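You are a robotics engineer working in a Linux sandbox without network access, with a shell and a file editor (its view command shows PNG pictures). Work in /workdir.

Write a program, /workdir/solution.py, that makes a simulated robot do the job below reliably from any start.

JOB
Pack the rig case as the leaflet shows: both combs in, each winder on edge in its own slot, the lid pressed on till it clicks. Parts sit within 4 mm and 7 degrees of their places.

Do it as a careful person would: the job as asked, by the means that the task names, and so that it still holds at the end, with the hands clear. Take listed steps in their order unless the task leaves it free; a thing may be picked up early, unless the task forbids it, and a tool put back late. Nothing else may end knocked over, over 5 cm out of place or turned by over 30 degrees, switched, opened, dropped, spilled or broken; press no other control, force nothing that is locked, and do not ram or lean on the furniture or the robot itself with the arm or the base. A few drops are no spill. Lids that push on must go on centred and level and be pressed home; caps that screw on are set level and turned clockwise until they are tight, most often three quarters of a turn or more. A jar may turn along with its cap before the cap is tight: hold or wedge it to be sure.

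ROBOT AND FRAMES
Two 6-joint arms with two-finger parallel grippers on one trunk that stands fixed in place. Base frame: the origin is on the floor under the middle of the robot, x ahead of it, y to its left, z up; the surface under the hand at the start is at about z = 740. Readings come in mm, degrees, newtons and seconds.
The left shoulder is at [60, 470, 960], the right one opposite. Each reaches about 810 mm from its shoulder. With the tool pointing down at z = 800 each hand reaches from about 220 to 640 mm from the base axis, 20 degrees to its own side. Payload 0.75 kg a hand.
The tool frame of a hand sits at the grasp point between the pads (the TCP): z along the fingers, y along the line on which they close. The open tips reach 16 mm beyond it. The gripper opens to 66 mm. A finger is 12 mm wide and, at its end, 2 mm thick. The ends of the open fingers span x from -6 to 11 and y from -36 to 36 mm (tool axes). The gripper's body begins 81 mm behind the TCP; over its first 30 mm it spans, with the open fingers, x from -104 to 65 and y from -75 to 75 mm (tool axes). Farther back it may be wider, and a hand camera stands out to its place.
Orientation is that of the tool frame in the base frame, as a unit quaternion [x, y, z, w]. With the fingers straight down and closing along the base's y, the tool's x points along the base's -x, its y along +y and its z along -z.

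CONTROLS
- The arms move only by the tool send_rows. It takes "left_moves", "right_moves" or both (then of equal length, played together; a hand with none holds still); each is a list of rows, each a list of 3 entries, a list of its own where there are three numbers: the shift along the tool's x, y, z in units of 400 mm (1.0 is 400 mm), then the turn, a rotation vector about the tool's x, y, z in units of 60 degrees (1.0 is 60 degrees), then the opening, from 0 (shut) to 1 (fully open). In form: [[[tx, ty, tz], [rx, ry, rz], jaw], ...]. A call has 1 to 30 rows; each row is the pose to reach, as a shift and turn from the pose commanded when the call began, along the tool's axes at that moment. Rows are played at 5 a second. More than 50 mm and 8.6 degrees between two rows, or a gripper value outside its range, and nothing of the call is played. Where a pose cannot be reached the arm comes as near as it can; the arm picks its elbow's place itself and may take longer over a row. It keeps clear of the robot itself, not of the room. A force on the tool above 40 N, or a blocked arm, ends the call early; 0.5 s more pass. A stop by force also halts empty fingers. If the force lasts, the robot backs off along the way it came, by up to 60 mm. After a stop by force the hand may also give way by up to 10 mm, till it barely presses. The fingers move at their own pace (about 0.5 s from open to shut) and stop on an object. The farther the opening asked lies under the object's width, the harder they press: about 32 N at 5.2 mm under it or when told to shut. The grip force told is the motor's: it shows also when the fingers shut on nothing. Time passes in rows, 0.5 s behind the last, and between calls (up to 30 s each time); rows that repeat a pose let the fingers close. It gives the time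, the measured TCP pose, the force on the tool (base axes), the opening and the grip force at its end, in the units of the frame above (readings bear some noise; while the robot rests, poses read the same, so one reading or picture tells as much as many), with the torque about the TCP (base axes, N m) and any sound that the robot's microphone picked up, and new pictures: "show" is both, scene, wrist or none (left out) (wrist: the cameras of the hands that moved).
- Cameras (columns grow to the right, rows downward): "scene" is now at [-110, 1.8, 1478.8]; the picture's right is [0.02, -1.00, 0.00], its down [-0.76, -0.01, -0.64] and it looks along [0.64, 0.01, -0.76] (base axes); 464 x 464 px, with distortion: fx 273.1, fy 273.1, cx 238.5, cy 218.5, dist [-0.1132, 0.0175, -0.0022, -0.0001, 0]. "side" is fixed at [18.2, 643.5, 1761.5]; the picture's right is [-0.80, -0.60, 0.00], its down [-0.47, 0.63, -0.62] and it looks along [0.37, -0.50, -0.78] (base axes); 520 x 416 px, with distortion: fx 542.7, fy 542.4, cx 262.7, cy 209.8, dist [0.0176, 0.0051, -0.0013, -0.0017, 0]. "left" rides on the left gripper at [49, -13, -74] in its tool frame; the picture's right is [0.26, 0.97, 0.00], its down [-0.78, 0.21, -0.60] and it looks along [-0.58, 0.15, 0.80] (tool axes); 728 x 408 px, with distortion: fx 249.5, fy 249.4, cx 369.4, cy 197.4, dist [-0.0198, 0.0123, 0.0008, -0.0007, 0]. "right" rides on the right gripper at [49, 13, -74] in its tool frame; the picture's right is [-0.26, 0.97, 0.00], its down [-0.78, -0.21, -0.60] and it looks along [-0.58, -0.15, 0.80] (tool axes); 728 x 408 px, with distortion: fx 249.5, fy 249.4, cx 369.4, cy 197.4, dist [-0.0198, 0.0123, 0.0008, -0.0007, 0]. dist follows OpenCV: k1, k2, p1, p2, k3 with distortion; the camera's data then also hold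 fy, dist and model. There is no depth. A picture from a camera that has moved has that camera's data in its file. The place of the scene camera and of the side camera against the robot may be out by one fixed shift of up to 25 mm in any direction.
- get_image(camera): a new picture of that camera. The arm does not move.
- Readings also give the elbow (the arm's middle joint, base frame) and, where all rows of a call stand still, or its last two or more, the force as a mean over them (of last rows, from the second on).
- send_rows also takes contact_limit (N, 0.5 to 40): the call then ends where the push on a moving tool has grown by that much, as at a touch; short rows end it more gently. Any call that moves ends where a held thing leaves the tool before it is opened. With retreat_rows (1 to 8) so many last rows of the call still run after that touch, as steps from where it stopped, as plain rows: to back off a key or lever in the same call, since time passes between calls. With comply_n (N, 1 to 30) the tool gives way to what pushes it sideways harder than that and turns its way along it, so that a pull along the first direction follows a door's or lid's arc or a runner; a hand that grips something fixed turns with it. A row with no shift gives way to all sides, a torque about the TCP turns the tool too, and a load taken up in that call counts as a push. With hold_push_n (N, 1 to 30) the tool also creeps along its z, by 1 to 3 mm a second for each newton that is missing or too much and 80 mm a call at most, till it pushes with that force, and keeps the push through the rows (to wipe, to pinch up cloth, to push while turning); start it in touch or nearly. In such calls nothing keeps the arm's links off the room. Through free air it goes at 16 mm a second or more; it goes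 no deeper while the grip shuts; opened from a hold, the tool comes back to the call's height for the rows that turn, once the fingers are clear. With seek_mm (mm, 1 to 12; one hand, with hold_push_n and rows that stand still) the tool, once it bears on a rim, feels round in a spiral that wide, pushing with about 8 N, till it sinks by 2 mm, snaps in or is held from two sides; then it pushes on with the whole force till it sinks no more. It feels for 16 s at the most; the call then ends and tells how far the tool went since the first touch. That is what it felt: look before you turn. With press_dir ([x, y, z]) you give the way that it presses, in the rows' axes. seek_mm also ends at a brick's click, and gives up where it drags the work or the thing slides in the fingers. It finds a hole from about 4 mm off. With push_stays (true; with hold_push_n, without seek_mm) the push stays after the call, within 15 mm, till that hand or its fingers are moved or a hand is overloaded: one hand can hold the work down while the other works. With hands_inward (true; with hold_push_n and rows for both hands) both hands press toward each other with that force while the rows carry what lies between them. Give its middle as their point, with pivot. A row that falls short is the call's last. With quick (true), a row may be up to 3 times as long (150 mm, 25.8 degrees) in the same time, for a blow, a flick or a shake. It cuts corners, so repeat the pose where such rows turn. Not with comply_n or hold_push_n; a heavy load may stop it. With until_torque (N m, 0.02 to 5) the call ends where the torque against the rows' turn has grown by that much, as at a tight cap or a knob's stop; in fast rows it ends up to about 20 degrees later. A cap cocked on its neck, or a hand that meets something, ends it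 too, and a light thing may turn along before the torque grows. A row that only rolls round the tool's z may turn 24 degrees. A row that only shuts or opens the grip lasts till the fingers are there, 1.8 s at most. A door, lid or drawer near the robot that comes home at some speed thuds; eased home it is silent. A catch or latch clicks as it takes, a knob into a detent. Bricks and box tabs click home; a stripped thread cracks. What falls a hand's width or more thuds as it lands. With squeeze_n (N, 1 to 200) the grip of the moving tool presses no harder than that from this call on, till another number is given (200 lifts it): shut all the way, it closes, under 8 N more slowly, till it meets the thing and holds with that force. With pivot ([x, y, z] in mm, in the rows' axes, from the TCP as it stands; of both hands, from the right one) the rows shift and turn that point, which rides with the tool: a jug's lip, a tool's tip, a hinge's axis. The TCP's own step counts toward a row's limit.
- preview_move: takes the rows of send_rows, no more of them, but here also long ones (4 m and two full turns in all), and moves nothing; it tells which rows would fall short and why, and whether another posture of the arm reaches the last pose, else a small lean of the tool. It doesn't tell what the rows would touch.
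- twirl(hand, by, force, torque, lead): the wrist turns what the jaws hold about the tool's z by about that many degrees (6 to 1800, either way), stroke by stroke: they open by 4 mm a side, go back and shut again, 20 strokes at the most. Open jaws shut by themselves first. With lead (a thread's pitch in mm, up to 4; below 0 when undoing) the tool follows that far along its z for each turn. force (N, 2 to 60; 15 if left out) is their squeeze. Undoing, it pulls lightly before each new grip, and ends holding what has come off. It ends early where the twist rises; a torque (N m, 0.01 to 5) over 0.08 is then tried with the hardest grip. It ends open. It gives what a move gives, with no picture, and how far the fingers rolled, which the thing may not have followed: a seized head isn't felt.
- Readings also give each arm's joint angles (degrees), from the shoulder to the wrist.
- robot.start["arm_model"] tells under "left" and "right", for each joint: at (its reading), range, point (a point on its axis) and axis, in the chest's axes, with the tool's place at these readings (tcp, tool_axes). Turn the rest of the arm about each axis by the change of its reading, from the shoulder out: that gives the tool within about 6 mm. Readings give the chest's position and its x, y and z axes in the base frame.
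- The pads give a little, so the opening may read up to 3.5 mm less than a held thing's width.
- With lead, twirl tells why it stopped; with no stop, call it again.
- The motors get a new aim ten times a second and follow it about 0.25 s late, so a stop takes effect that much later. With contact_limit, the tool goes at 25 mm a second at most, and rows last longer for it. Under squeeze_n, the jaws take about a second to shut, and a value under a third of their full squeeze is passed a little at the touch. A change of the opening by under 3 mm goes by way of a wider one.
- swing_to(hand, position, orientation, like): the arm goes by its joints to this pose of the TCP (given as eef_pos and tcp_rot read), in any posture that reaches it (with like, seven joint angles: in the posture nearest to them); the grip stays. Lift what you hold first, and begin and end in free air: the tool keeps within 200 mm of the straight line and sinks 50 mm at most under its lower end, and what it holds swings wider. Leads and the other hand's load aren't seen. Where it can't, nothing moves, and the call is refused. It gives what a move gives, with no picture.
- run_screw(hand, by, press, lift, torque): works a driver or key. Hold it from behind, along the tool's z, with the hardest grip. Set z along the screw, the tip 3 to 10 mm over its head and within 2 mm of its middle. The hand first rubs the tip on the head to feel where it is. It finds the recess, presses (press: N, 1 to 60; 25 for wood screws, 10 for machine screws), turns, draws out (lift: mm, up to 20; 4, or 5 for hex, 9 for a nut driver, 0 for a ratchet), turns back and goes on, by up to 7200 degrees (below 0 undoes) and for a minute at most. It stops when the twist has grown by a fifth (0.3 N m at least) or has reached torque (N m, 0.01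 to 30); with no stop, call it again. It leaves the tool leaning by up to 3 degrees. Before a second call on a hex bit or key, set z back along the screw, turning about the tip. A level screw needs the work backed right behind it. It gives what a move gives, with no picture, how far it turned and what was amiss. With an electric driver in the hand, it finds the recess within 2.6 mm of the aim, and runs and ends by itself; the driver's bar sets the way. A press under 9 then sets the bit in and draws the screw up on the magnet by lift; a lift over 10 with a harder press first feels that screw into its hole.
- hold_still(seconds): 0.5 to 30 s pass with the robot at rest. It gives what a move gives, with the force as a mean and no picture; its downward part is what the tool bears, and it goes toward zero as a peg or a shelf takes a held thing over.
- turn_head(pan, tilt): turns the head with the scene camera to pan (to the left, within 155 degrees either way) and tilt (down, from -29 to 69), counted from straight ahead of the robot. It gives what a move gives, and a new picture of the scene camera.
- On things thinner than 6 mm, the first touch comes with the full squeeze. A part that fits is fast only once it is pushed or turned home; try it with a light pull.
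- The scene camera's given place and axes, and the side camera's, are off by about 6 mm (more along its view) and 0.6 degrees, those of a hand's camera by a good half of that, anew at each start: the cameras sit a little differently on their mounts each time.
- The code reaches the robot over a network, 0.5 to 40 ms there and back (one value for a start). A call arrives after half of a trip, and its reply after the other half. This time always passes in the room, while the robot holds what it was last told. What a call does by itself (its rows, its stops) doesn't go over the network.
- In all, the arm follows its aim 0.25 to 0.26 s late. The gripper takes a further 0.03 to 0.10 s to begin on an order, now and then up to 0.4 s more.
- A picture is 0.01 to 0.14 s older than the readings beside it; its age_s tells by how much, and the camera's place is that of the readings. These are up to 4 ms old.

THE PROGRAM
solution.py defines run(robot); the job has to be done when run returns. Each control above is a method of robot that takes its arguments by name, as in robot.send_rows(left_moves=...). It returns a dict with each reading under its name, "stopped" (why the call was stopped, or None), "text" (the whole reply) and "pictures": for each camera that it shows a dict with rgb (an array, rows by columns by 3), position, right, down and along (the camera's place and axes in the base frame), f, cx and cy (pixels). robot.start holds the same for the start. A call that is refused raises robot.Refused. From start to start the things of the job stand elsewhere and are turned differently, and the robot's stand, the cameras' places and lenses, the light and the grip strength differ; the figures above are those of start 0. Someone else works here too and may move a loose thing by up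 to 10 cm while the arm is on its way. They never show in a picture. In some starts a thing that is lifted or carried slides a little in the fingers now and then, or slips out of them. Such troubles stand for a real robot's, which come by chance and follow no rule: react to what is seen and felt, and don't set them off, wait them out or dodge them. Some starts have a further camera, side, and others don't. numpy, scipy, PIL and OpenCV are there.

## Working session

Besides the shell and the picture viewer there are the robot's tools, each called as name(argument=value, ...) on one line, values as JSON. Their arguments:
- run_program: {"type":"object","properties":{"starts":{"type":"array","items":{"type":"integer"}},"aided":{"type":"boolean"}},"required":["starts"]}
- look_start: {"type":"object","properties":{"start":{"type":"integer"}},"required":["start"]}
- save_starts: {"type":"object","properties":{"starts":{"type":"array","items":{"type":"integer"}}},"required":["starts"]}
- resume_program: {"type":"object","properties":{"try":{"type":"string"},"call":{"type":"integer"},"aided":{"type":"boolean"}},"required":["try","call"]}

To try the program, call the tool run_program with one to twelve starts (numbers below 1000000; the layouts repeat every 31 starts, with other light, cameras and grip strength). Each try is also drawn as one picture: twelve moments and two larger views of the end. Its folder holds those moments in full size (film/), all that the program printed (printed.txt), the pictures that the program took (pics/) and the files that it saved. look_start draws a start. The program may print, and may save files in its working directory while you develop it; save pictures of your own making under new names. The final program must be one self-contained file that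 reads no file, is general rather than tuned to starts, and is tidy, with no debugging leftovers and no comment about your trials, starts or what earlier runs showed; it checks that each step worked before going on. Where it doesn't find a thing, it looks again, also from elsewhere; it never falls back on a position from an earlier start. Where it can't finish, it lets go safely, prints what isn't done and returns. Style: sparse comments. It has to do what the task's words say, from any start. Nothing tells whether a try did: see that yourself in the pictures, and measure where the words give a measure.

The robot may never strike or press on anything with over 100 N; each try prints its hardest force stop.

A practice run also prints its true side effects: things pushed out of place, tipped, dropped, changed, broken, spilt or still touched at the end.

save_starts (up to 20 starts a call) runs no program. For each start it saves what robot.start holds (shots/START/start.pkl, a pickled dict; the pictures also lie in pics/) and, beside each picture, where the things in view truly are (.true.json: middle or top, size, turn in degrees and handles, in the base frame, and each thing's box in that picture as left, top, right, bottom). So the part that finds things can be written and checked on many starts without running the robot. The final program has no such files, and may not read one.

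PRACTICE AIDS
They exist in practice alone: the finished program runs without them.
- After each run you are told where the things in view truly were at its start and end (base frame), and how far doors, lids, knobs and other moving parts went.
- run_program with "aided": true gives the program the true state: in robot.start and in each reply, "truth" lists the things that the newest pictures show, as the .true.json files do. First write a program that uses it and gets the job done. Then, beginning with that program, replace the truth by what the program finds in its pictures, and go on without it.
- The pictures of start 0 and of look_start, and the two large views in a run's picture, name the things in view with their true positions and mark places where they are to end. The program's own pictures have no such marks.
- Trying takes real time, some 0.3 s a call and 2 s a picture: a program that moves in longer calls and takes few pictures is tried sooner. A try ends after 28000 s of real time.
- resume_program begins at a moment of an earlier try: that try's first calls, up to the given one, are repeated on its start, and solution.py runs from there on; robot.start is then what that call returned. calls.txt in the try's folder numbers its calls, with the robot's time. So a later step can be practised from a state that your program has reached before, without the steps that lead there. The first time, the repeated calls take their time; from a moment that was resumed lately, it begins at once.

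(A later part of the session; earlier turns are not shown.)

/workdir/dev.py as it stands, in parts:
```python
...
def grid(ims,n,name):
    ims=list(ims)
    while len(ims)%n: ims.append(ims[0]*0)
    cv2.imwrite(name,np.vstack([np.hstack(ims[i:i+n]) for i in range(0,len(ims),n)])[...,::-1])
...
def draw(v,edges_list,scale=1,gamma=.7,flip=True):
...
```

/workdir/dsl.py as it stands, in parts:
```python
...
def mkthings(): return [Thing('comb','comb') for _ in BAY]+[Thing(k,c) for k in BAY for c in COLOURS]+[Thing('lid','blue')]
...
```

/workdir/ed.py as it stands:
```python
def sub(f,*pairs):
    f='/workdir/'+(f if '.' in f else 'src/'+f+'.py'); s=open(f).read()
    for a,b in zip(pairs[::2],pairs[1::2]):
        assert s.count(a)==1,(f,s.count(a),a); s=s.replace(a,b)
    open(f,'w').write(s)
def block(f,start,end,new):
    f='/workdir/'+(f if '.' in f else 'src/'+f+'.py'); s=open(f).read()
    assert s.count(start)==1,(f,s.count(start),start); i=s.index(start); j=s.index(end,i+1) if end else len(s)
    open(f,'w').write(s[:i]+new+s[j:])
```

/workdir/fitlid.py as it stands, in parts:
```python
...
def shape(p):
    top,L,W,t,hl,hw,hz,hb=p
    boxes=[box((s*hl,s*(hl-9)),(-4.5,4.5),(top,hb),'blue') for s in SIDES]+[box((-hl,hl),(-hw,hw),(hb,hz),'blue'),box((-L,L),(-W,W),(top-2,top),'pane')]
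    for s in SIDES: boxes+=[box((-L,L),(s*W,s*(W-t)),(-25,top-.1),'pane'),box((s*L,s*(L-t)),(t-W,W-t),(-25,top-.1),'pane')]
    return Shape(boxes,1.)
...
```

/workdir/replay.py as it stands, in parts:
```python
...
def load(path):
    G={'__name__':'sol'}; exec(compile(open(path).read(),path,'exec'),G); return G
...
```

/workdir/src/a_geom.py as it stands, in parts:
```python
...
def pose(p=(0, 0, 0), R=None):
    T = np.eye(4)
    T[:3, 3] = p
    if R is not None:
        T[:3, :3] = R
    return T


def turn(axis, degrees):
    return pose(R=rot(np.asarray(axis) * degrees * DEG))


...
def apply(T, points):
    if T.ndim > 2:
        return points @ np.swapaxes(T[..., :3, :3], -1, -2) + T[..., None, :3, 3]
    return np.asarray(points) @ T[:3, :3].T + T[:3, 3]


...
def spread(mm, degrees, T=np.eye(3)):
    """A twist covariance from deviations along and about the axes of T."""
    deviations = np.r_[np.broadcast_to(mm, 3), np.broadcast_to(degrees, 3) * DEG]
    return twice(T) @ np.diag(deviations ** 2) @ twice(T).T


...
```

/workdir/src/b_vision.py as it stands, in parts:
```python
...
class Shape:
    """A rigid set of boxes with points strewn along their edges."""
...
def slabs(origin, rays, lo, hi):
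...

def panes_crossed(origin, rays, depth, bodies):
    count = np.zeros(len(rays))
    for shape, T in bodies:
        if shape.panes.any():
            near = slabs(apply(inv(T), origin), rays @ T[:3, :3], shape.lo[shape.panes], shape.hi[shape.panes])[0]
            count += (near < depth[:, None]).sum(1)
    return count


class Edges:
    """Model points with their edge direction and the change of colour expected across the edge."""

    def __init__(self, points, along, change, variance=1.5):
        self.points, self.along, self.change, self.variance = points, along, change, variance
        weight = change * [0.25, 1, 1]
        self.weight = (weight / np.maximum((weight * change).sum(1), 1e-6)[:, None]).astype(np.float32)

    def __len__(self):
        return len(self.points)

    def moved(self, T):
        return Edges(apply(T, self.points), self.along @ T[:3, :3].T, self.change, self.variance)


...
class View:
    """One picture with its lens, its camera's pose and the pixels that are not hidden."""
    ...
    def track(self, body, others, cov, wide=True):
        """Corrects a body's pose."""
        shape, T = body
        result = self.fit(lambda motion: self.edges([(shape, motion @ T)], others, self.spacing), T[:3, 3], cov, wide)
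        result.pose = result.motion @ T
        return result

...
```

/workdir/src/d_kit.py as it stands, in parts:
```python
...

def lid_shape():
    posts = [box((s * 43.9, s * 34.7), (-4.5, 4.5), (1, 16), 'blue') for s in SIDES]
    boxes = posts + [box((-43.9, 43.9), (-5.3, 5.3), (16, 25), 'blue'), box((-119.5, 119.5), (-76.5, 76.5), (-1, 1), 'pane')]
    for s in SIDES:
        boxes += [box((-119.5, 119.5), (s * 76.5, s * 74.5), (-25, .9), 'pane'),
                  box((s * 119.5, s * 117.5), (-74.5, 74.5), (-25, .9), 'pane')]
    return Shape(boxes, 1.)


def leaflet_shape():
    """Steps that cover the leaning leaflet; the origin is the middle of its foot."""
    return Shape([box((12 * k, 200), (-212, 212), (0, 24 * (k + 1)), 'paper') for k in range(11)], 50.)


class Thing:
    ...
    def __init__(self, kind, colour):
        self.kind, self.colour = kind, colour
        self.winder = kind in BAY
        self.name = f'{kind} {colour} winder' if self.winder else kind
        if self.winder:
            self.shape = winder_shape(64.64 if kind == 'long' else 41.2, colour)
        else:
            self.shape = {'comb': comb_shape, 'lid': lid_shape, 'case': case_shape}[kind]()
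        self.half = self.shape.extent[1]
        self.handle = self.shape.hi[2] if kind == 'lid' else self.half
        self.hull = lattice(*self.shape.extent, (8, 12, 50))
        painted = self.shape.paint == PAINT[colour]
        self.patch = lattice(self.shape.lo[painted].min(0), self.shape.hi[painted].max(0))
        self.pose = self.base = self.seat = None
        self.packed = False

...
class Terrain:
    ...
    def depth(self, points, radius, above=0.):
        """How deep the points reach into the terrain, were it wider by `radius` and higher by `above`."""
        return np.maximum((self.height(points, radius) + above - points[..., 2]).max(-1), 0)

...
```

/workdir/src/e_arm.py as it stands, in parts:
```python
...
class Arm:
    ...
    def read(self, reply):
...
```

```bash
cd /workdir && cat rec.py aid.py ed.py plantest.py dsl.py tf.py replay.py see.py fr.py
```

```text
import os, pickle, time, traceback
_F=[None]
def log(*a):
    if _F[0] is None: _F[0]=open(os.environ.get('LOGF','log.txt'),'w')
    with np.printoptions(precision=1,suppress=True,linewidth=200):
        print('[%d %.0fs]'%(Rec.n,Rec.t),*[round(float(x),2) if isinstance(x,(float,np.floating)) else ' '.join(str(x).split()).replace('[ ','[') for x in a],file=_F[0],flush=True)
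class Rec:
    n=0;t=0;truth=[];all={};origin=None
    def __init__(s,robot):
        s.r=robot;s.start=robot.start;s.Refused=robot.Refused;s.f=None if type(robot).__name__=='Replay' else open('rec.pkl','wb');s.put('start',{},s.start)
    def put(s,name,kw,r):
        if isinstance(r,dict):
            Rec.t=r.get('t',Rec.t)
            if r.get('pictures'):
                Rec.truth=[t for t in r.get('truth',[]) if 'yaw' in t]
                for t in Rec.truth:
                    if t['name']=='case kit board' and Rec.origin is None: Rec.origin=np.array(t['centre'])+[25,0,2]
                    Rec.all[t['name']+(str(np.round(np.array(t['centre'])/20)) if 'comb' in t['name'] else '')]=t
            r={**r,'pictures':{c:{k:v for k,v in p.items() if k!='rgb'} for c,p in r.get('pictures',{}).items()}}
        if s.f: pickle.dump((name,kw,r),s.f);s.f.flush()
    def __getattr__(s,name):
        def call(**kw):
            Rec.n+=1
            try: r=getattr(s.r,name)(**kw)
            except s.Refused as e:
                s.put(name,kw,str(e)); log('REFUSED',name,e); raise
            s.put(name,kw,r)
            if r.get('stopped'): log('STOPPED',r['stopped'])
            for k in r:
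                if not k.startswith(('left','right','chest','head')) and k not in ('stopped','text','t','truth','pictures','taken'): log('EXTRA',k,r[k])
            return r
        return call
def true_near(thing):
    c=[t for t in Rec.truth if thing.name in t['name']]
    if not c or thing.pose is None or Rec.origin is None: return ''
    t=min(c,key=lambda t:norm(np.array(t['centre'])-Rec.origin-thing.pose[:3,3]))
    yaw=np.arctan2(thing.pose[1,0],thing.pose[0,0])/DEG-t['yaw']-90*(thing.kind=='comb')
    return 'est-true %s yaw %.1f tilt %.1f/%d'%(np.round(thing.pose[:3,3]+Rec.origin-t['centre'],1),(yaw+90)%180-90,np.arccos(np.clip(thing.pose[2,2],-1,1))/DEG,t['tilt'])
def tw(t): return np.r_[t[:3],t[3:]/DEG]
def note(tag,h,thing,goal): log('   ',tag,h,'off',tw(gap(goal,thing.pose)))
def _wrap(owner,name,after):
    f=getattr(owner,name) if not isinstance(owner,dict) else owner[name]
    def g(*a,**k):
        t=time.process_time(); r=f(*a,**k); _T[name]=_T.get(name,0)+time.process_time()-t; after(r,*a,**k); return r
    if isinstance(owner,dict): owner[name]=g
    else: setattr(owner,name,g)
_T={}
def _keep(r,v,*a,**k): v.last=r; v.fits=getattr(v,'fits',[])+[r]
_wrap(View,'locate',_keep); _wrap(View,'track',_keep)
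def _look(v,cell,arm,**k): v.n=Rec.n; log('  look',arm.name,'n',v.last.matched,'share',v.last.share,'corr',tw(gap(v.last.motion@v.last.pose,v.last.pose)),'w',arm.width); HOOK('look',v,cell,arm)
_wrap(Cell,'look',_look)
def _follow(r,cell,v,thing,*a,**k): log('    follow',thing.name,r,v.last.matched,v.last.share,'moved',tw(gap(inv(v.last.motion)@v.last.pose,v.last.pose)),true_near(thing)); HOOK('follow',v,cell,thing)
_wrap(Cell,'follow',_follow)
def _move(r,cell,arm,postures,*a,**k): norm(gap(arm.tool_at(postures[-1]),arm.tool)[:3])>7 and log('      move',arm.name,'err',tw(gap(arm.tool_at(postures[-1]),arm.tool)),'dq*10',(arm.q-postures[-1])/DEG*10,'q',np.round(arm.q/DEG))
_wrap(Cell,'move',_move)
def _plan(p,cell,thing,giver=None):
    U=turn(EX,-90*p.face)
    log('PLAN',thing.name,'at',thing.pose[:3,3],p.arm.name,p.purpose,'cost',p.cost,'face',p.face,'pad',apply(U@p.held,PAD),'pitch',np.arcsin((U@p.held)[2,0])/DEG,'skew',gap(U@p.held,U@p.grasp)[3:]/DEG,'goal',p.goal[:3,3],'lean',np.arccos(min(1,abs(p.goal[2,2])))/DEG)
_wrap(globals(),'plan_move',_plan)
def HOOK(*a): pass
cv2.setNumThreads(1)
_run=run
def run(robot):
    try: _run(Rec(robot))
    except Exception:
        log(traceback.format_exc()); print('CRASH',traceback.format_exc()[-300:])
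    log('cpu',time.process_time(),{k:round(v,1) for k,v in _T.items()})


def true_pose(t,kind):
    T=pose(np.array(t['centre'])-Rec.origin)@turn(EZ,t['yaw']+90*(kind=='comb'))
    if t['tilt']>25:
        c=[T@turn(EX,s*t['tilt']) for s in SIDES]
    else: c=[T@turn(EY,s*t['tilt']) for s in SIDES]
    return max(c,key=lambda A:A[0,2]*np.sign(T[0,3]))
def find_board(cell):
    view=View(cell.robot.get_image(camera='scene')['pictures']['scene'])
    for arm in cell.arms: arm.stand=pose(-Rec.origin+[7,-6,0])
def find_things(cell,views):
    pool=list(Rec.all.values())[::-1]
    for thing in cell.things:
        t=[t for t in pool if thing.name in t['name']][0]; pool.remove(t)
        thing.pose=true_pose(t,thing.kind)
    t=Rec.all.get('case leaflet',dict(centre=Rec.origin+[280,-30,121],yaw=-90))
    cell.leaflet=(cell.leaflet[0],pose(np.array(t['centre'])-Rec.origin-[96,0,133])@turn(EZ,t['yaw']+90))
def job(cell):
    for t in cell.combs+cell.winders[3:7]+[cell.lid]:
        pack(cell,t)
def sub(f,*pairs):
    f='/workdir/'+(f if '.' in f else 'src/'+f+'.py'); s=open(f).read()
    for a,b in zip(pairs[::2],pairs[1::2]):
        assert s.count(a)==1,(f,s.count(a),a); s=s.replace(a,b)
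    open(f,'w').write(s)
def block(f,start,end,new):
    f='/workdir/'+(f if '.' in f else 'src/'+f+'.py'); s=open(f).read()
    assert s.count(start)==1,(f,s.count(start),start); i=s.index(start); j=s.index(end,i+1) if end else len(s)
    open(f,'w').write(s[:i]+new+s[j:])
import os,sys,pickle,json,glob
os.environ['LOGF']='/dev/stdout'
exec(open('/workdir/solution.py').read())
class R: pass
for s in eval(sys.argv[1]):
    r=R(); r.start=pickle.load(open(f'shots/{s}/start.pkl','rb'))
    Rec.all={}
    for f in glob.glob(f'shots/{s}/pics/*.true.json'):
        for t in json.load(open(f))['things']:
            if 'size' in t: Rec.all[t['name']+(str(t['centre']) if 'comb' in t['name'] else '')]=t
    Rec.origin=np.array(Rec.all['rig case']['centre'])-[0,0,12]
    cell=Cell(r)
    for arm in cell.arms: arm.stand=pose(-Rec.origin)
    try: find_things(cell,None)
    except Exception as e: print(s,'skip',repr(e)); continue
    order = {'long': ['red', 'yellow', 'blue', 'orange', 'green'], 'short': ['blue', 'green', 'orange', 'red', 'yellow']}
    for comb, y in zip(sorted(cell.combs, key=lambda c: -c.pose[1, 3]), BAY.values()): comb.home = pose((0, y, CASE_FLOOR + 8.5))
    for winder in cell.winders:
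        winder.home = pose(((order[winder.kind].index(winder.colour) - 2) * SLOT_PITCH, BAY[winder.kind], CASE_FLOOR + COMB_BASE + 15)) @ turn(EZ, 90)
    cell.lid.home = pose((0, 0, CASE_FLANGE + 25)) @ turn(EZ, 90)
    print('==',s,Rec.origin,flush=True)
    for t in cell.things:
        giver=None
        for k in range(4):
            try: p=plan_move(cell,t,giver)
            except Setback as e: print('FAIL',t.name,t.pose[:3,3],e,flush=True); break
            t.pose=p.goal
            if giver: giver.load=None
            giver=None
            if p.purpose=='home': break
            if p.purpose=='pass':
                giver=p.arm; giver.q=giver.joints(p.goal@p.held); giver.width=28; giver.load=t
        t.pose=t.home
print(_T)
import sys; sys.path.insert(0,"/workdir")
import sys,pickle,glob,time,cv2
import numpy as np, dev
exec(''.join(open(f).read() for f in sorted(glob.glob('/workdir/src/[a-g]*.py'))))
B=[(board_shape(),np.eye(4)),(case_shape(),np.eye(4))]
def loadds(n):
    P,T=pickle.load(open(f'/workdir/ds/{n}.pkl','rb')); V=[View(p) for p in P]
    for v,p in zip(V,P): v.clear=p['clear']
    return V,T
def mkthings(): return [Thing('comb','comb') for _ in BAY]+[Thing(k,c) for k in BAY for c in COLOURS]+[Thing('lid','blue')]
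def truethings(T):
    th=mkthings(); pool=list(T)
    for x in th:
        c=[t for t in pool if x.name in t['name']]
        if not c: continue
        t=c[0]; pool=[p for p in pool if p is not t]; x.t=t
        x.pose=pose(t['centre'])@turn(EZ,t['yaw']+90*(x.kind=='comb'))@turn(EX,t['tilt'] if t['tilt']>25 else 0)
    return [x for x in th if x.pose is not None]
exec(open('/workdir/dsl.py').read())
S=[]
def note(s): S.append(s.split()[-1])
class FC(Cell):
    def __init__(s):
        s.board,s.case=B[0],Thing('case','case'); s.case.pose=np.eye(4); s.things=mkthings(); s.lid=s.things[-1]; s.arms=[]
    def inspect(s,p,*a): raise Setback()
def err(x,T):
    t=x.t; yaw=np.arctan2(T[1,0],T[0,0])/DEG-t['yaw']-90*(x.kind=='comb'); tilt=np.arccos(np.clip(abs(T[2,2]) if x.winder else T[2,2],-1,1))/DEG
    return norm(T[:3,3]-t['centre']),abs((yaw+90)%180-90),abs(tilt-min(t['tilt'],180-t['tilt']))
ORD={'long': ['red', 'yellow', 'blue', 'orange', 'green'], 'short': ['blue', 'green', 'orange', 'red', 'yellow']}
if __name__=='__main__':
  for n in sys.argv[1:]:
    V,T=loadds(n); V[0].reach,V[0].spacing=2000,1.7; th=truethings(T); t0=time.time(); C=[Chart(v) for v in V]; c=FC()
    try: sh,P=find_leaflet(c,C[0]); o=read_leaflet(V[0],P); print('==',n,P[:3,3].round(),(rotvec(c.leaflet[1])[2]/DEG).round(),o and o==ORD,end='\n' if n[0]=='r' else ' ')
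    except Setback as e: print('==',n,e)
    if n[0]=='s': continue
    for x in sorted(c.things,key=lambda t:-t.half[0]):
        S.clear(); search(c,C,x)
        print('  %s %s %s;'%(x.name.replace(' winder',''),S[:2],x.pose is not None and '%.1f %.1f %.1f'%min(err(y,x.pose) for y in th if y.name==x.name)),end='')
    print('%.1fs'%(time.time()-t0))
import os,sys,pickle,glob
os.environ['LOGF']=os.environ.get('LOGF','/tmp/replay.log')
import cv2
class Done(BaseException): pass
def records(d):
    f=open(d+'/rec.pkl','rb'); out=[]
    while True:
        try: out.append(pickle.load(f))
        except Exception: return out
def with_rgb(d,n,r):
    r=dict(r); r['pictures']={c:{**p,'rgb':cv2.imread('%s/pics/%03d_%s.png'%(d,n,c))[...,::-1]} for c,p in r['pictures'].items()}
    return r
class Replay:
    class Refused(Exception): pass
    def __init__(s,d,until=10**9):
        s.d=d; s.L=records(d)[:until+1]; s.n=0; s.start=with_rgb(d,0,s.L[0][2]); s.nums=sorted({int(os.path.basename(f).split('_')[0]) for f in glob.glob(d+'/pics/*.png')})[1:]
    def __getattr__(s,name):
        def call(**kw):
            s.n+=1
            if s.n>=len(s.L): raise Done()
            nm,k,r=s.L[s.n]
            if nm!=name or set(k)!=set(kw): print('DIVERGED at',s.n,nm,list(k),name,list(kw)); raise Done()
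            if isinstance(r,str): raise s.Refused(r)
            return with_rgb(s.d,s.nums.pop(0),r) if r['pictures'] else r
        return call
def load(path):
    G={'__name__':'sol'}; exec(compile(open(path).read(),path,'exec'),G); return G
def replay(G,d,until=10**9):
    try: G['run'](Replay(d,until))
    except Done: pass
# see.py run_dir calls [solution] [mode] : draws fits at those calls
import sys
from replay import *
import numpy as np, dev
d=glob.glob('runs/'+sys.argv[1])[0]; want=eval(sys.argv[2]); sol=sys.argv[3] if len(sys.argv)>3 and sys.argv[3]!='-' else d+'/solution.py'
zoom=len(sys.argv)>4
G=load(sol); V={}
def hook(kind,v,cell,x):
    if getattr(v,'n',None) in want:
        V.setdefault(v.n,[v,[]]); f=v.last
        if hasattr(f,'edges'):
            e=v.edges([x.body] if kind=='follow' and x.pose is not None else [cell.board,cell.case.body],cell.bodies(x) if kind=='follow' else cell.bodies()[2:],5)
            V[v.n][1].append((e.points,(255,255,0) if kind=='look' else (0,255,255)))
G['HOOK']=hook
replay(G,d,max(want))
ims=[]
for n in want:
    v,e=V[n]
    im=dev.draw(v,e,2)[300:816,364:1092].copy() if zoom else dev.draw(v,e,1)
    cv2.putText(im,str(n),(5,20),0,.7,(0,255,0),2); ims.append(im)
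dev.grid(ims,min(2,len(ims)),'v/a.png')
import sys
from replay import *
import numpy as np
np.set_printoptions(precision=2,suppress=True,linewidth=170,floatmode='fixed',sign=' ')
d=glob.glob('runs/'+sys.argv[1])[0]; G=load(d+'/solution.py'); D=np.pi/180
play=G['Cell'].play; rows=[]
def p(cell,arm,aims,**k):
    q0=arm.q.copy(); a0=arm.aim.copy(); r=play(cell,arm,aims,**k); rows.append((G['Rec'].n,arm.name[0],len(aims),(arm.aim-a0)/D,(arm.q-q0)/D,(arm.q-arm.aim)/D,arm.force)); return r
G['Cell'].play=p
replay(G,d)
a,b=eval(sys.argv[2])
for r in rows:
    if a<=r[0]<=b: print('%3d %s %2d'%r[:3],'da',r[3],'dq',r[4],'lag',r[5],np.round(r[6]).astype(int))
```

```bash
cd /workdir && cat tlid.py fitlid.py dev.py; ls runs ds; ls runs/009_start7 | head -20; sed -n 1,60p runs/009_start7/log.txt
```

```text
exec(open('/workdir/dsl.py').read())
for d,n,p,c,yaw,tilt,poses,held in pickle.load(open('ds/lid.pkl','rb')):
    if '22' in d and held: continue
    v=View(p); v.clear=p['clear']; th=mkthings()
    oth=B+[(t.shape,P) for t,P in zip(th[:-1],poses) if P is not None]
    T=pose(c+[2,-2,1])@turn(EZ,yaw+1)@turn(EY,2)
    f=v.track((th[-1].shape,T),oth,spread([3,3,2],[2.5,2.5,2])); P=f.pose
    print(d,n,held,f.matched,'%.2f'%f.share,(P[:3,3]-c).round(1),'yaw %.1f tilt %.1f/%d'%((np.arctan2(P[1,0],P[0,0])/DEG-yaw+90)%180-90,np.arccos(P[2,2])/DEG,tilt),'slide',v.slide(th[-1],P,oth)[0][0])
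exec(open('/workdir/dsl.py').read())
def shape(p):
    top,L,W,t,hl,hw,hz,hb=p
    boxes=[box((s*hl,s*(hl-9)),(-4.5,4.5),(top,hb),'blue') for s in SIDES]+[box((-hl,hl),(-hw,hw),(hb,hz),'blue'),box((-L,L),(-W,W),(top-2,top),'pane')]
    for s in SIDES: boxes+=[box((-L,L),(s*W,s*(W-t)),(-25,top-.1),'pane'),box((s*L,s*(L-t)),(t-W,W-t),(-25,top-.1),'pane')]
    return Shape(boxes,1.)
D=[]
for d,n,p,c,yaw,tilt,poses,held in pickle.load(open('ds/lid.pkl','rb')):
    if n in (305,309,256,260,197,201):
        v=View(p); v.clear=p['clear']; D.append([v,pose(c)@turn(EZ,yaw)])
def cost(p,upd=False):
    S=shape(p); tot=[]
    for x in D:
        v,T=x; f=v.track((S,T),B,spread([1,1,.01],[.01,.01,.5]),wide=upd)
        if upd: x[1]=f.pose
        e=v.edges([(S,f.pose)],B,3); px,nr,_=v.across(e.points,e.along); off,st,sh=v.match(e,px,nr,2.5)
        c=np.where(st>0,np.minimum(abs(off),2.5),2.5); h=norm(e.change[:,1:])>.3
        tot.append((c[h].mean(),c[~h].mean()))
    return np.mean(tot,0)
p=np.array([0,119.5,76.5,2,43.9,5.5,24.5,16.]); cost(p,True); print(cost(p))
for step in (1,1,.5,.25):
    cost(p,True); best=cost(p).sum()
    for i in range(8):
        for s in (-step,step):
            q=p.copy(); q[i]+=s*(.5 if i==5 else 1)
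            if q[3]<.6: continue
            c=cost(q).sum()
            if c<best-.003: best,p=c,q; break
    print(p,cost(p),flush=True)
S=shape(p); dev.grid([dev.draw(v,[(v.edges([(S,T)],B,9).points,(255,0,0))],2,1)[20:816,300:1100] for v,T in (D[2],D[5])],2,'v/a.png')
import numpy as np, cv2, pickle, json, glob
from scipy.spatial.transform import Rotation as Rot
def camT(p):
    T=np.eye(4); T[:3,:3]=np.c_[p['right'],p['down'],p['along']]; T[:3,3]=p['position']
    u,_,v=np.linalg.svd(T[:3,:3]); T[:3,:3]=u@v
    return T
def proj(p,X,T=None):
    T=camT(p) if T is None else T
    Xc=(np.asarray(X,float)-T[:3,3])@T[:3,:3]
    x=Xc[...,0]/Xc[...,2]; y=Xc[...,1]/Xc[...,2]; k1,k2,p1,p2,k3=p['dist']; r=x*x+y*y; g=1+k1*r+k2*r*r+k3*r**3
    return np.stack([p['f']*(x*g+2*p1*x*y+p2*(r+2*x*x))+p['cx'],p['fy']*(y*g+p1*(r+2*y*y)+2*p2*x*y)+p['cy']],-1)
def truth(s):
    T={}
    for f in glob.glob(f'shots/{s}/pics/*.true.json'):
        for t in json.load(open(f))['things']:
            if 'size' in t: T[(t['name'],tuple(t['centre']))]=t
    return list(T.values())
def grid(ims,n,name):
    ims=list(ims)
    while len(ims)%n: ims.append(ims[0]*0)
    cv2.imwrite(name,np.vstack([np.hstack(ims[i:i+n]) for i in range(0,len(ims),n)])[...,::-1])
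np.set_printoptions(precision=2,suppress=True,linewidth=170)
exec(open('/workdir/src/a_geom.py').read())
def kin(s):
    d=pickle.load(open(f'/workdir/shots/{s}/start.pkl','rb'))
    return {h:Kinematics(d['arm_model'][h],np.array(d['chest position'])) for h in ('left','right')}
exec(open('/workdir/src/b_vision.py').read())
def draw(v,edges_list,scale=1,gamma=.7,flip=True):
    im=(255*(v.rgb/255.)**gamma).astype(np.uint8)
    im=cv2.resize(im,None,fx=scale,fy=scale,interpolation=cv2.INTER_CUBIC)
    m=cv2.resize(v.clear,None,fx=scale,fy=scale,interpolation=cv2.INTER_NEAREST)==0
    im[m]=im[m]*np.array([1,.8,1])
    for P,col in edges_list:
        for u in (v.project(P)+.5)*scale-.5:
            if abs(u).max()<5000: cv2.circle(im,tuple(np.round(u*8).astype(int).tolist()),8,col,-1,cv2.LINE_AA,3)
    return np.ascontiguousarray(im[::-1,::-1]) if flip else im
def toolT(r,h): return pose(r[h+'_eef_pos'],Rotation.from_quat(r[h+'_tcp_rot']).as_matrix())
exec(open('/workdir/src/c_fingers.py').read())
def mountfit(r,h):
    v=View(r['pictures'][h]); nom=v.pose=inv(toolT(r,h))@v.pose; e=finger_edges(r[h+'_grip_width'])
    f=v.fit(lambda m:Edges(apply(m,e.points),e.along@m[:3,:3].T,e.change),v.pose[:3,3],spread([2.5,2.5,4.5],.25,v.pose))
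    return nom,inv(f.motion)@nom
def plot(series,size=(900,220),title=''):
    im=np.full((size[1],size[0],3),255,np.uint8); al=np.concatenate([np.asarray(s,float) for s in series]); lo,hi=np.nanmin(al),np.nanmax(al)+1e-9
    st=10**np.floor(np.log10((hi-lo)/1.5))
    Y=lambda y:int(size[1]-8-(y-lo)/(hi-lo)*(size[1]-16))
    for y in np.arange(np.ceil(lo/st),hi/st)*st: cv2.line(im,(0,Y(y)),(size[0],Y(y)),(220,220,220)); cv2.putText(im,f'{y:.3g}',(0,Y(y)+4),0,.35,(0,0,0))
    for s,c in zip(series,[(200,0,0),(0,140,0),(0,0,220),(0,0,0),(200,120,0),(160,0,160)]):
        P=np.array([(35+i*(size[0]-45)/max(len(s)-1,1),Y(y)) for i,y in enumerate(s)],np.int32); cv2.polylines(im,[P],False,c,1,cv2.LINE_AA)
        for p in P: cv2.circle(im,tuple(p.tolist()),2,c,-1)
    cv2.putText(im,title,(60,15),0,.5,(0,0,0)); return im
ds:
lid.pkl
r19.pkl
r22.pkl
r30.pkl
r7.pkl
s0.pkl
s1.pkl
s10.pkl
s11.pkl
s12.pkl
s13.pkl
s14.pkl
s15.pkl
s16.pkl
s17.pkl
s18.pkl
s19.pkl
s2.pkl
s20.pkl
s21.pkl
s22.pkl
s23.pkl
s24.pkl
s25.pkl
s26.pkl
s27.pkl
s28.pkl
s29.pkl
s3.pkl
s30.pkl
s31.pkl
s32.pkl
s33.pkl
s4.pkl
s5.pkl
s6.pkl
s7.pkl
s8.pkl
s9.pkl

runs:
002_start1
004_start1
005_start5
006_start0
006_start16
006_start29
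007_start0
007_start16
008_start19
008_start7
009_start22
009_start30
009_start7
010_start7
calls.txt
film
film.png
log.txt
pics
printed.txt
rec.pkl
solution.py
[5 8s] look right n 445 share 0.79 corr [-2.6 4.9 2.7 0.5 2. -3.2] w 66.1
[7 11s] look right n 315 share 0.72 corr [-0. 0.2 0.1 -0. 0. 0.1] w 66.1
[9 14s] look right n 452 share 0.97 corr [-0.3 -0.2 -0.4 -0. -0. 0. ] w 66.1
[11 17s] look right n 511 share 0.83 corr [0.5 0.5 0.2 0.1 -0. 0. ] w 66.1
[14 24s] look left n 795 share 0.79 corr [-13.5 3.5 -3.6 0.3 -2.6 -2.6] w 66.1
[16 27s] look left n 746 share 0.74 corr [0.4 0.8 0. -0.1 0.1 0. ] w 66.1
[18 30s] look left n 650 share 0.77 corr [-0. 0.4 0.2 0.1 -0. -0. ] w 66.1
[20 34s] look left n 530 share 0.72 corr [-0.4 0.5 -0.3 0.1 -0.1 -0. ] w 66.1
[22 37s] look left n 783 share 0.83 corr [-0.1 -0.5 -0.1 0. -0. 0. ] w 66.1
[22 37s] PLAN comb at [-161. -47. 8.] left home cost 1.44 face 0 pad [13. -0. 1.2] pitch 8.0 skew [0. 0. 0.] goal [0. 45.6 12.5] lean 0.0
[24 43s] look left n 334 share 0.82 corr [-0.1 0. -0.3 -0.1 0.1 0.1] w 66.1
[24 43s] follow comb True 260 0.98 moved [-0.1 -0.1 0.1 -0.3 -0. 0.2] est-true [-0.1 -0.1 0.1] yaw 0.2 tilt 0.3/0
[28 48s] look left n 151 share 0.78 corr [-0.1 -0.3 -0.1 -0. 0. -0. ] w 45.9
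[28 48s] follow comb True 333 0.97 moved [0.2 -0. -0.1 0.1 -0.1 0. ] est-true [0. -0.1 -0.1] yaw 0.2 tilt 0.3/0
[30 50s]  grasp 0 off [-0.6 0.6 0.1 0.1 -0.3 0.1]
[33 54s] look left n 193 share 0.8 corr [0.1 -0. 0.2 0. 0. 0. ] w 28.8
[33 54s] follow comb True 315 0.88 moved [-0.4 0.8 0.1 -0.1 -0.1 0. ] est-true [0.1 -0.7 -0.5] yaw 0.3 tilt 0.3/0
[35 60s] look left n 347 share 0.77 corr [0.5 0.3 -0.5 -0.2 0.1 -0.1] w 28.8
[35 60s] follow case True 226 0.65 moved [-0. -0.1 -0.1 -0. 0. 0. ] est-true [-0. -0.1 -12.1] yaw -90.0 tilt 0.0/0
[35 60s] follow comb True 349 0.89 moved [-0.1 0.3 0.3 -0.2 -0.3 -0. ] est-true [-0.5 0.6 -0.3] yaw -0.2 tilt 0.5/1
[36 62s]  aligned 15 off [1.9 -1.3 36.1 -0.2 -0.3 0.1]
[37 62s] look left n 379 share 0.81 corr [0. 0. -0. 0. 0. -0.1] w 28.8
[37 62s] follow case True 256 0.68 moved [0. -0. -0. -0. 0. 0.] est-true [-0. -0.1 -12.1] yaw -90.0 tilt 0.0/0
[37 62s] follow comb True 362 0.92 moved [0. -0. 0. -0.1 -0. 0. ] est-true [-0.2 -0.2 0.3] yaw 0.1 tilt 0.5/1
[37 62s]  p 0.0 f 2.9 0 off [1.9 -1.8 35.9 -0.3 -0.4 0. ]
[38 63s]  p 0.0 f 0.2 0 off [-0.9 0.8 28.7 0.1 -0. -0.1]
[39 64s]  p 0.0 f 2.7 0 off [-0.8 0.2 25.2 -0.2 -0.3 -0.1]
[40 65s]  p 0.0 f 2.3 0 off [-1.4 1.4 20.7 -0.2 -0.3 -0.1]
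[41 66s]  p 0.0 f 2.2 0 off [-0.6 1.4 18.5 -0.2 -0.4 -0.2]
[42 67s]  p 0.0 f 2.4 0 off [0.2 -0. 13.5 -0.1 -0.3 -0. ]
[43 68s]  p 1.7 f 4.3 0 off [0.6 -0.7 11.7 -0.1 -0.3 -0.1]
[44 69s]  p 3.1 f 3.8 0 off [0.6 -0.4 9.9 -0.2 -0.4 -0. ]
[46 74s] look left n 299 share 0.76 corr [0.2 0. -0. 0.1 -0. 0. ] w 28.8
[46 74s] follow case True 214 0.65 moved [-0.2 0.3 0.3 -0.1 0. 0. ] est-true [-0.2 0.2 -11.8] yaw -89.9 tilt 0.1/0
[46 74s] follow comb True 387 0.96 moved [-0. -0. 0. -0.1 0.3 -0. ] est-true [-0.1 0.5 -0.5] yaw 0.0 tilt 0.3/0
[46 74s]  p 1.1 f 1.4 1 off [0.1 -0.4 6.9 -0.1 -0.2 -0. ]
[47 75s]  p 1.8 f 3.8 1 off [-0.4 -0.1 2.7 0. -0. -0.1]
[48 76s]  p 3.0 f 3.2 1 off [0.6 -0.5 1. -0.1 -0.2 -0.1]
[51 80s] look left n 410 share 0.76 corr [0. 0.2 0.2 -0. 0. 0. ] w 65.8
[51 80s] follow comb True 288 0.98 moved [-0.2 0.1 -1.2 -0. 0.2 0. ] est-true [0.2 0.5 0.4] yaw -0.0 tilt 0.2/0
[51 80s]  released 0 off [0.2 -0.2 -0.1 -0.2 0. -0. ]
[51 80s] PLAN comb at [-65. -150. 8.] right home cost 1.7 face 0 pad [-13. 0. 1.2] pitch 24.0 skew [0. 0. 0.] goal [-0.1 -68.6 12.8] lean 0.09
[55 95s] look right n 301 share 0.8 corr [0. -0.3 0.8 -0.4 -0.1 -0. ] w 66.1
[55 95s] follow comb True 244 0.99 moved [0.2 -0.5 1.7 -0. -0.7 0.4] est-true [0.2 -0.5 1.7] yaw 0.4 tilt 0.7/0
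[59 100s] look right n 207 share 0.73 corr [0.7 -0. -0.5 0.1 0.1 -0.1] w 43.1
[59 100s] follow comb True 313 0.96 moved [-0.1 -0. -0.5 -0.1 0.3 -0.1] est-true [0.1 -0.6 1.3] yaw 0.3 tilt 0.4/0
[60 100s]  grasp 0 off [-0.4 -0.1 0.2 0.6 -0.4 -0. ]
[63 104s] look right n 152 share 0.69 corr [-0.1 0.3 0.3 -0. 0. 0. ] w 29.1
[63 104s] follow comb True 290 0.91 moved [-0.5 -0. 0. 0.2 -0.1 0.1] est-true [0.1 -0.7 1.5] yaw 0.5 tilt 0.3/0
[65 107s] look right n 350 share 0.81 corr [0.4 0.2 -0.6 0. 0.2 0. ] w 29.1
[65 107s] follow case True 213 0.68 moved [-0.1 -0.1 0.2 0. -0. 0.1] est-true [-0.3 0.1 -11.6] yaw -89.9 tilt 0.1/0
[65 107s] follow comb True 294 0.88 moved [-0. -0.1 0.2 0.1 -0. 0. ] est-true [0.1 0.1 1.1] yaw 0.2 tilt 0.3/1
[66 108s]  aligned 15 off [1.8 2. 39. 0.6 -0.5 -0.1]
[67 109s] look right n 322 share 0.83 corr [0.2 0. 0. 0.1 0. 0. ] w 29.1
[67 109s] follow case True 229 0.71 moved [-0. -0.1 -0. 0. 0. 0. ] est-true [-0.4 -0. -11.6] yaw -89.8 tilt 0.1/0
[67 109s] follow comb True 311 0.91 moved [0. 0. -0.1 0.1 0.1 0.1] est-true [-0.2 -0.6 0.7] yaw 0.1 tilt 0.8/1
[67 109s]  p 0.0 f 3.2 0 off [1.9 2.3 38.7 0.7 -0.4 -0. ]
[68 110s]  p 0.0 f 0.6 0 off [-1.1 -1.7 29.6 0.2 0. -0.1]
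[69 111s]  p 0.0 f 2.4 0 off [-0.4 -0.8 26.1 0.2 0. -0. ]
[70 112s]  p 0.0 f 3.0 0 off [0.1 0.1 22.1 0.2 0.1 -0. ]
```

View /workdir/start0/pics/000_scene.png

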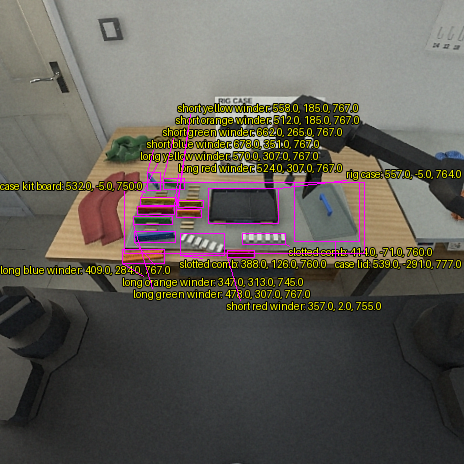

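```bash
cd /workdir && export OMP_NUM_THREADS=1 && python3 - <<'E'
from ed import *
block('d_kit','def lid_shape','def leaflet_shape','''def lid_shape():
    boxes = [box((s * 43.9, s * 34.7), (-4.5, 4.5), (-1, 16), 'blue') for s in SIDES]
    boxes += [box((-43.9, 43.9), (-5.75, 5.75), (16, 24.2), 'blue'), box((-120, 120), (-76.5, 76.5), (-3, -1), 'pane')]
    for s in SIDES:
        boxes += [box((-120, 120), (s * 76.5, s * 74), (-25, -3), 'pane'),
                  box((s * 120, s * 117.5), (-74, 74), (-25, -3), 'pane')]
    return Shape(boxes, 1.)


''')
sub('d_kit',"self.half = self.shape.extent[1]","self.half = -self.shape.extent[0]")
E
python3 tlid.py; python3 tf.py r7 r19 r22 r30
```

```text
009_start22 305 False 394 0.72 [-0.1 -0.5  0.1] yaw -0.1 tilt 0.4/0 slide 0.0
009_start22 309 False 299 0.62 [-0.4  0.2 -1.6] yaw 0.2 tilt 2.0/0 slide 0.0
009_start22 358 False 323 0.71 [ 0.1 -0.5  0.9] yaw -0.3 tilt 3.3/3 slide 1.0
009_start30 256 False 473 0.65 [-0.6 -0.3 -0.2] yaw -0.2 tilt 0.2/0 slide 0.0
009_start30 260 False 265 0.55 [-0.3 -0.3 -0. ] yaw -0.1 tilt 0.2/0 slide 0.0
009_start30 264 True 261 0.54 [-1.4 -1.9  0.3] yaw 0.2 tilt 0.4/0 slide -1.0
009_start30 266 True 276 0.59 [-0.3 -1.3  0.3] yaw -0.1 tilt 2.2/2 slide 0.0
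009_start30 269 True 277 0.58 [-0.6 -1.8  0.5] yaw -0.3 tilt 1.2/1 slide -0.5
009_start30 275 True 202 0.50 [ 0.2 -3.5  1.5] yaw -0.1 tilt 0.8/1 slide -1.0
009_start30 280 False 266 0.57 [-0.4 -0.2 -1.9] yaw 0.3 tilt 2.4/0 slide 0.5
009_start7 55 False 95 0.68 [ 0.2  5.3 -0.2] yaw 0.8 tilt 2.6/0 slide 0.0
009_start7 59 False 89 0.64 [ 1.9 -1.4  1.5] yaw 0.8 tilt 3.5/0 slide 0.0
009_start7 63 False 112 0.69 [0.  5.8 0.3] yaw 0.5 tilt 2.2/0 slide 0.0
009_start7 82 False 0 0.00 [ 2. -2.  1.] yaw 1.0 tilt 2.0/0 slide 0.0
009_start7 197 False 551 0.82 [-0.1 -0.4  0.4] yaw 0.4 tilt 0.1/0 slide 0.0
009_start7 201 False 340 0.76 [ 0.2 -0.5  0.2] yaw 0.3 tilt 0.2/0 slide 0.0
009_start7 206 True 276 0.67 [-0.4 -0.6 -0.1] yaw 0.2 tilt 1.3/1 slide -0.5
009_start7 209 True 252 0.63 [-0.3 -1.2 -0. ] yaw -0.1 tilt 3.6/4 slide -0.5
009_start7 212 True 232 0.60 [ 0.2 -1.6  0.6] yaw -0.2 tilt 3.4/4 slide 0.0
009_start7 218 True 255 0.60 [-0.6 -0.9  0.1] yaw 0.1 tilt 1.1/1 slide -2.5
009_start7 220 True 228 0.57 [ 1.6 -2.   0.1] yaw 0.2 tilt 0.3/1 slide 0.0
009_start7 222 True 234 0.59 [ 1.3 -1.2  0.5] yaw -0.1 tilt 0.2/1 slide -1.0
009_start7 224 True 227 0.57 [ 1.4 -2.  -0.2] yaw -0.2 tilt 1.5/1 slide -1.0
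009_start7 226 True 231 0.58 [ 1.5 -1.6 -0.4] yaw -0.3 tilt 1.8/1 slide -1.0
009_start7 236 False 358 0.70 [ 0.2 -1.   0.5] yaw -0.1 tilt 0.1/0 slide 0.0
== r7 [194. -26.  -8.] 2.0 None
  lid ['0.64'] 0.7 0.3 0.4;  comb ['0.82'] 1.8 0.0 0.9;  comb ['0.77'] 0.4 0.2 0.4;  long red ['0.78'] 0.5 0.0 0.5;  long orange ['0.88'] 0.6 0.2 0.6;  long yellow [] False;  long green ['0.81'] 0.7 0.0 0.4;  long blue ['0.79'] 0.6 0.0 0.9;  short red ['0.88'] 0.7 0.2 1.1;  short orange [] False;  short yellow [] False;  short green ['0.74'] 0.3 0.5 1.0;  short blue ['0.85'] 0.2 0.3 0.6;15.1s
== r19 [219.  -1.  -8.] -8.0 None
  lid ['0.64'] 0.5 0.3 0.2;  comb ['0.85'] 0.8 0.0 0.1;  comb ['0.84'] 1.1 0.0 0.7;  long red ['0.78'] 0.8 0.0 0.3;  long orange ['0.83'] 1.2 0.5 0.8;  long yellow ['0.71'] 0.8 0.0 1.7;  long green ['0.84'] 0.8 0.1 0.3;  long blue ['0.79'] 0.8 0.0 0.2;  short red ['0.79'] 0.4 0.0 0.6;  short orange ['0.82'] 0.6 0.2 0.5;  short yellow ['0.79'] 0.4 0.4 0.3;  short green [] False;  short blue ['0.81'] 1.2 0.0 0.4;11.7s
== r22 [217. -56.  -8.] 6.0 None
  lid ['0.68'] 0.4 0.3 0.6;  comb ['0.80'] 0.5 0.6 0.2;  comb ['0.72'] 1.2 0.2 0.4;  long red ['0.78'] 0.4 0.0 0.2;  long orange ['0.89'] 0.9 0.6 1.3;  long yellow ['0.75'] 1.1 0.6 2.7;  long green [] False;  long blue ['0.77'] 0.5 0.0 0.4;  short red ['0.81'] 1.0 0.2 1.8;  short orange ['0.81'] 0.5 0.1 0.5;  short yellow ['0.74'] 0.4 0.1 1.0;  short green ['0.83'] 0.8 0.5 1.8;  short blue ['0.81'] 0.6 0.6 1.0;12.4s
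== r30 [214.   6.  -8.] 10.0 None
  lid ['0.61'] 1.3 0.1 0.2;  comb ['0.78'] 0.6 0.6 0.6;  comb ['0.73'] 0.5 0.0 0.2;  long red ['0.78'] 0.8 0.0 1.0;  long orange ['0.88'] 0.6 0.5 0.8;  long yellow ['0.74'] 0.5 0.3 0.1;  long green ['0.79'] 0.2 0.0 0.6;  long blue [] False;  short red ['0.76'] 0.6 0.3 1.4;  short orange ['0.71'] 0.5 0.0 0.1;  short yellow ['0.82'] 0.5 0.3 1.2;  short green ['0.81'] 0.5 0.2 1.0;  short blue ['0.87'] 0.4 0.2 1.0;13.5s
```

```bash
cd /workdir && export OMP_NUM_THREADS=1 && cat > tl2.py <<'E'
exec(open('/workdir/dsl.py').read())
ims=[]
for d,n,p,c,yaw,tilt,poses,held in pickle.load(open('ds/lid.pkl','rb')):
    if n not in eval(sys.argv[1]): continue
    v=View(p); v.clear=p['clear']; th=mkthings()
    oth=B+[(t.shape,P) for t,P in zip(th[:-1],poses) if P is not None]
    T=pose(c+[2,-2,1])@turn(EZ,yaw+1)@turn(EY,2)
    f=v.track((th[-1].shape,T),oth,spread([3,3,2],[2.5,2.5,2])); P=f.pose
    e=f.edges
    ims.append(dev.draw(v,[(e.points[f.good][::2],(0,255,0)),(e.points[~f.good][::2],(255,0,0))],2,.8))
dev.grid(ims,1,'v/a.png')
E
python3 tl2.py "(209,)"
```

```text
(no output)
```

View /workdir/v/a.png

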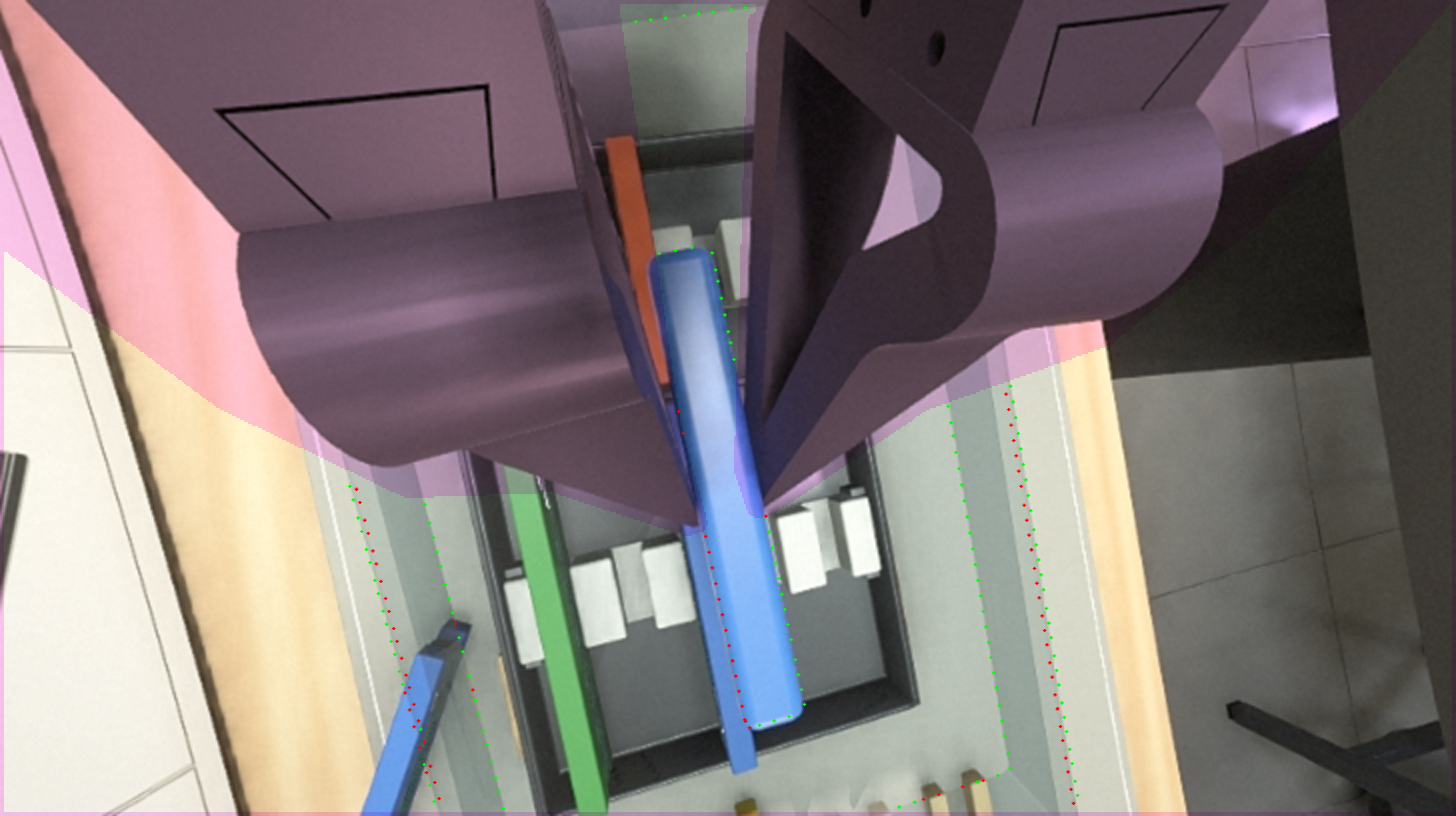

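```bash
cd /workdir && export OMP_NUM_THREADS=1 && python3 - <<'E'
from ed import *
block('b_vision','def panes_crossed','class Edges','''def panes_crossed(origin, rays, depth, bodies):
    """How many see-through faces tint each ray; the walls of a shell show from its inside only."""
    count = np.zeros(len(rays))
    for shape, T in bodies:
        if shape.panes.any():
            d, lo, hi = rays @ T[:3, :3], shape.lo[shape.panes], shape.hi[shape.panes]
            outward = d[:, :2] @ (lo + hi).T[:2] >= 0
            count += (outward & (slabs(apply(inv(T), origin), d, lo, hi)[0] < depth[:, None])).sum(1)
    return count


''')
sub('fitlid.py',"box((-L,L),(-W,W),(top-2,top),'pane')]","box((-L,L),(-W,W),(-25,top),'pane')]",
"boxes+=[box((-L,L),(s*W,s*(W-t)),(-25,top-.1),'pane'),box((s*L,s*(L-t)),(t-W,W-t),(-25,top-.1),'pane')]","boxes+=[box((t-L,L-t),(s*(W-t+.05),s*(W-t)),(-25,top-u),'pane'),box((s*(L-t+.05),s*(L-t)),(t-W,W-t),(-25,top-u),'pane')]",
"top,L,W,t,hl,hw,hz,hb=p","top,L,W,t,hl,hw,hz,hb,u=p","p=np.array([0,119.5,76.5,2,43.9,5.5,24.5,16.])","p=np.array([-1,119.5,76.5,2.5,43.9,5.75,24.5,16.,2.5])","range(8)","range(9)")
E
python3 fitlid.py
```

```text
[0.54 1.13]
[ -2.   119.5   76.5    2.5   43.9    5.75  23.5   15.     3.5 ] [0.53 0.85]
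[ -1.   119.5   76.5    2.5   43.9    5.75  23.5   15.     3.5 ] [0.49 0.72]
[ -1.5  120.    76.5    2.5   44.4    5.75  23.    15.5    3.5 ] [0.45 0.62]
[ -1.5  120.    76.5    2.5   44.65   5.75  23.    15.5    3.5 ] [0.46 0.62]
```

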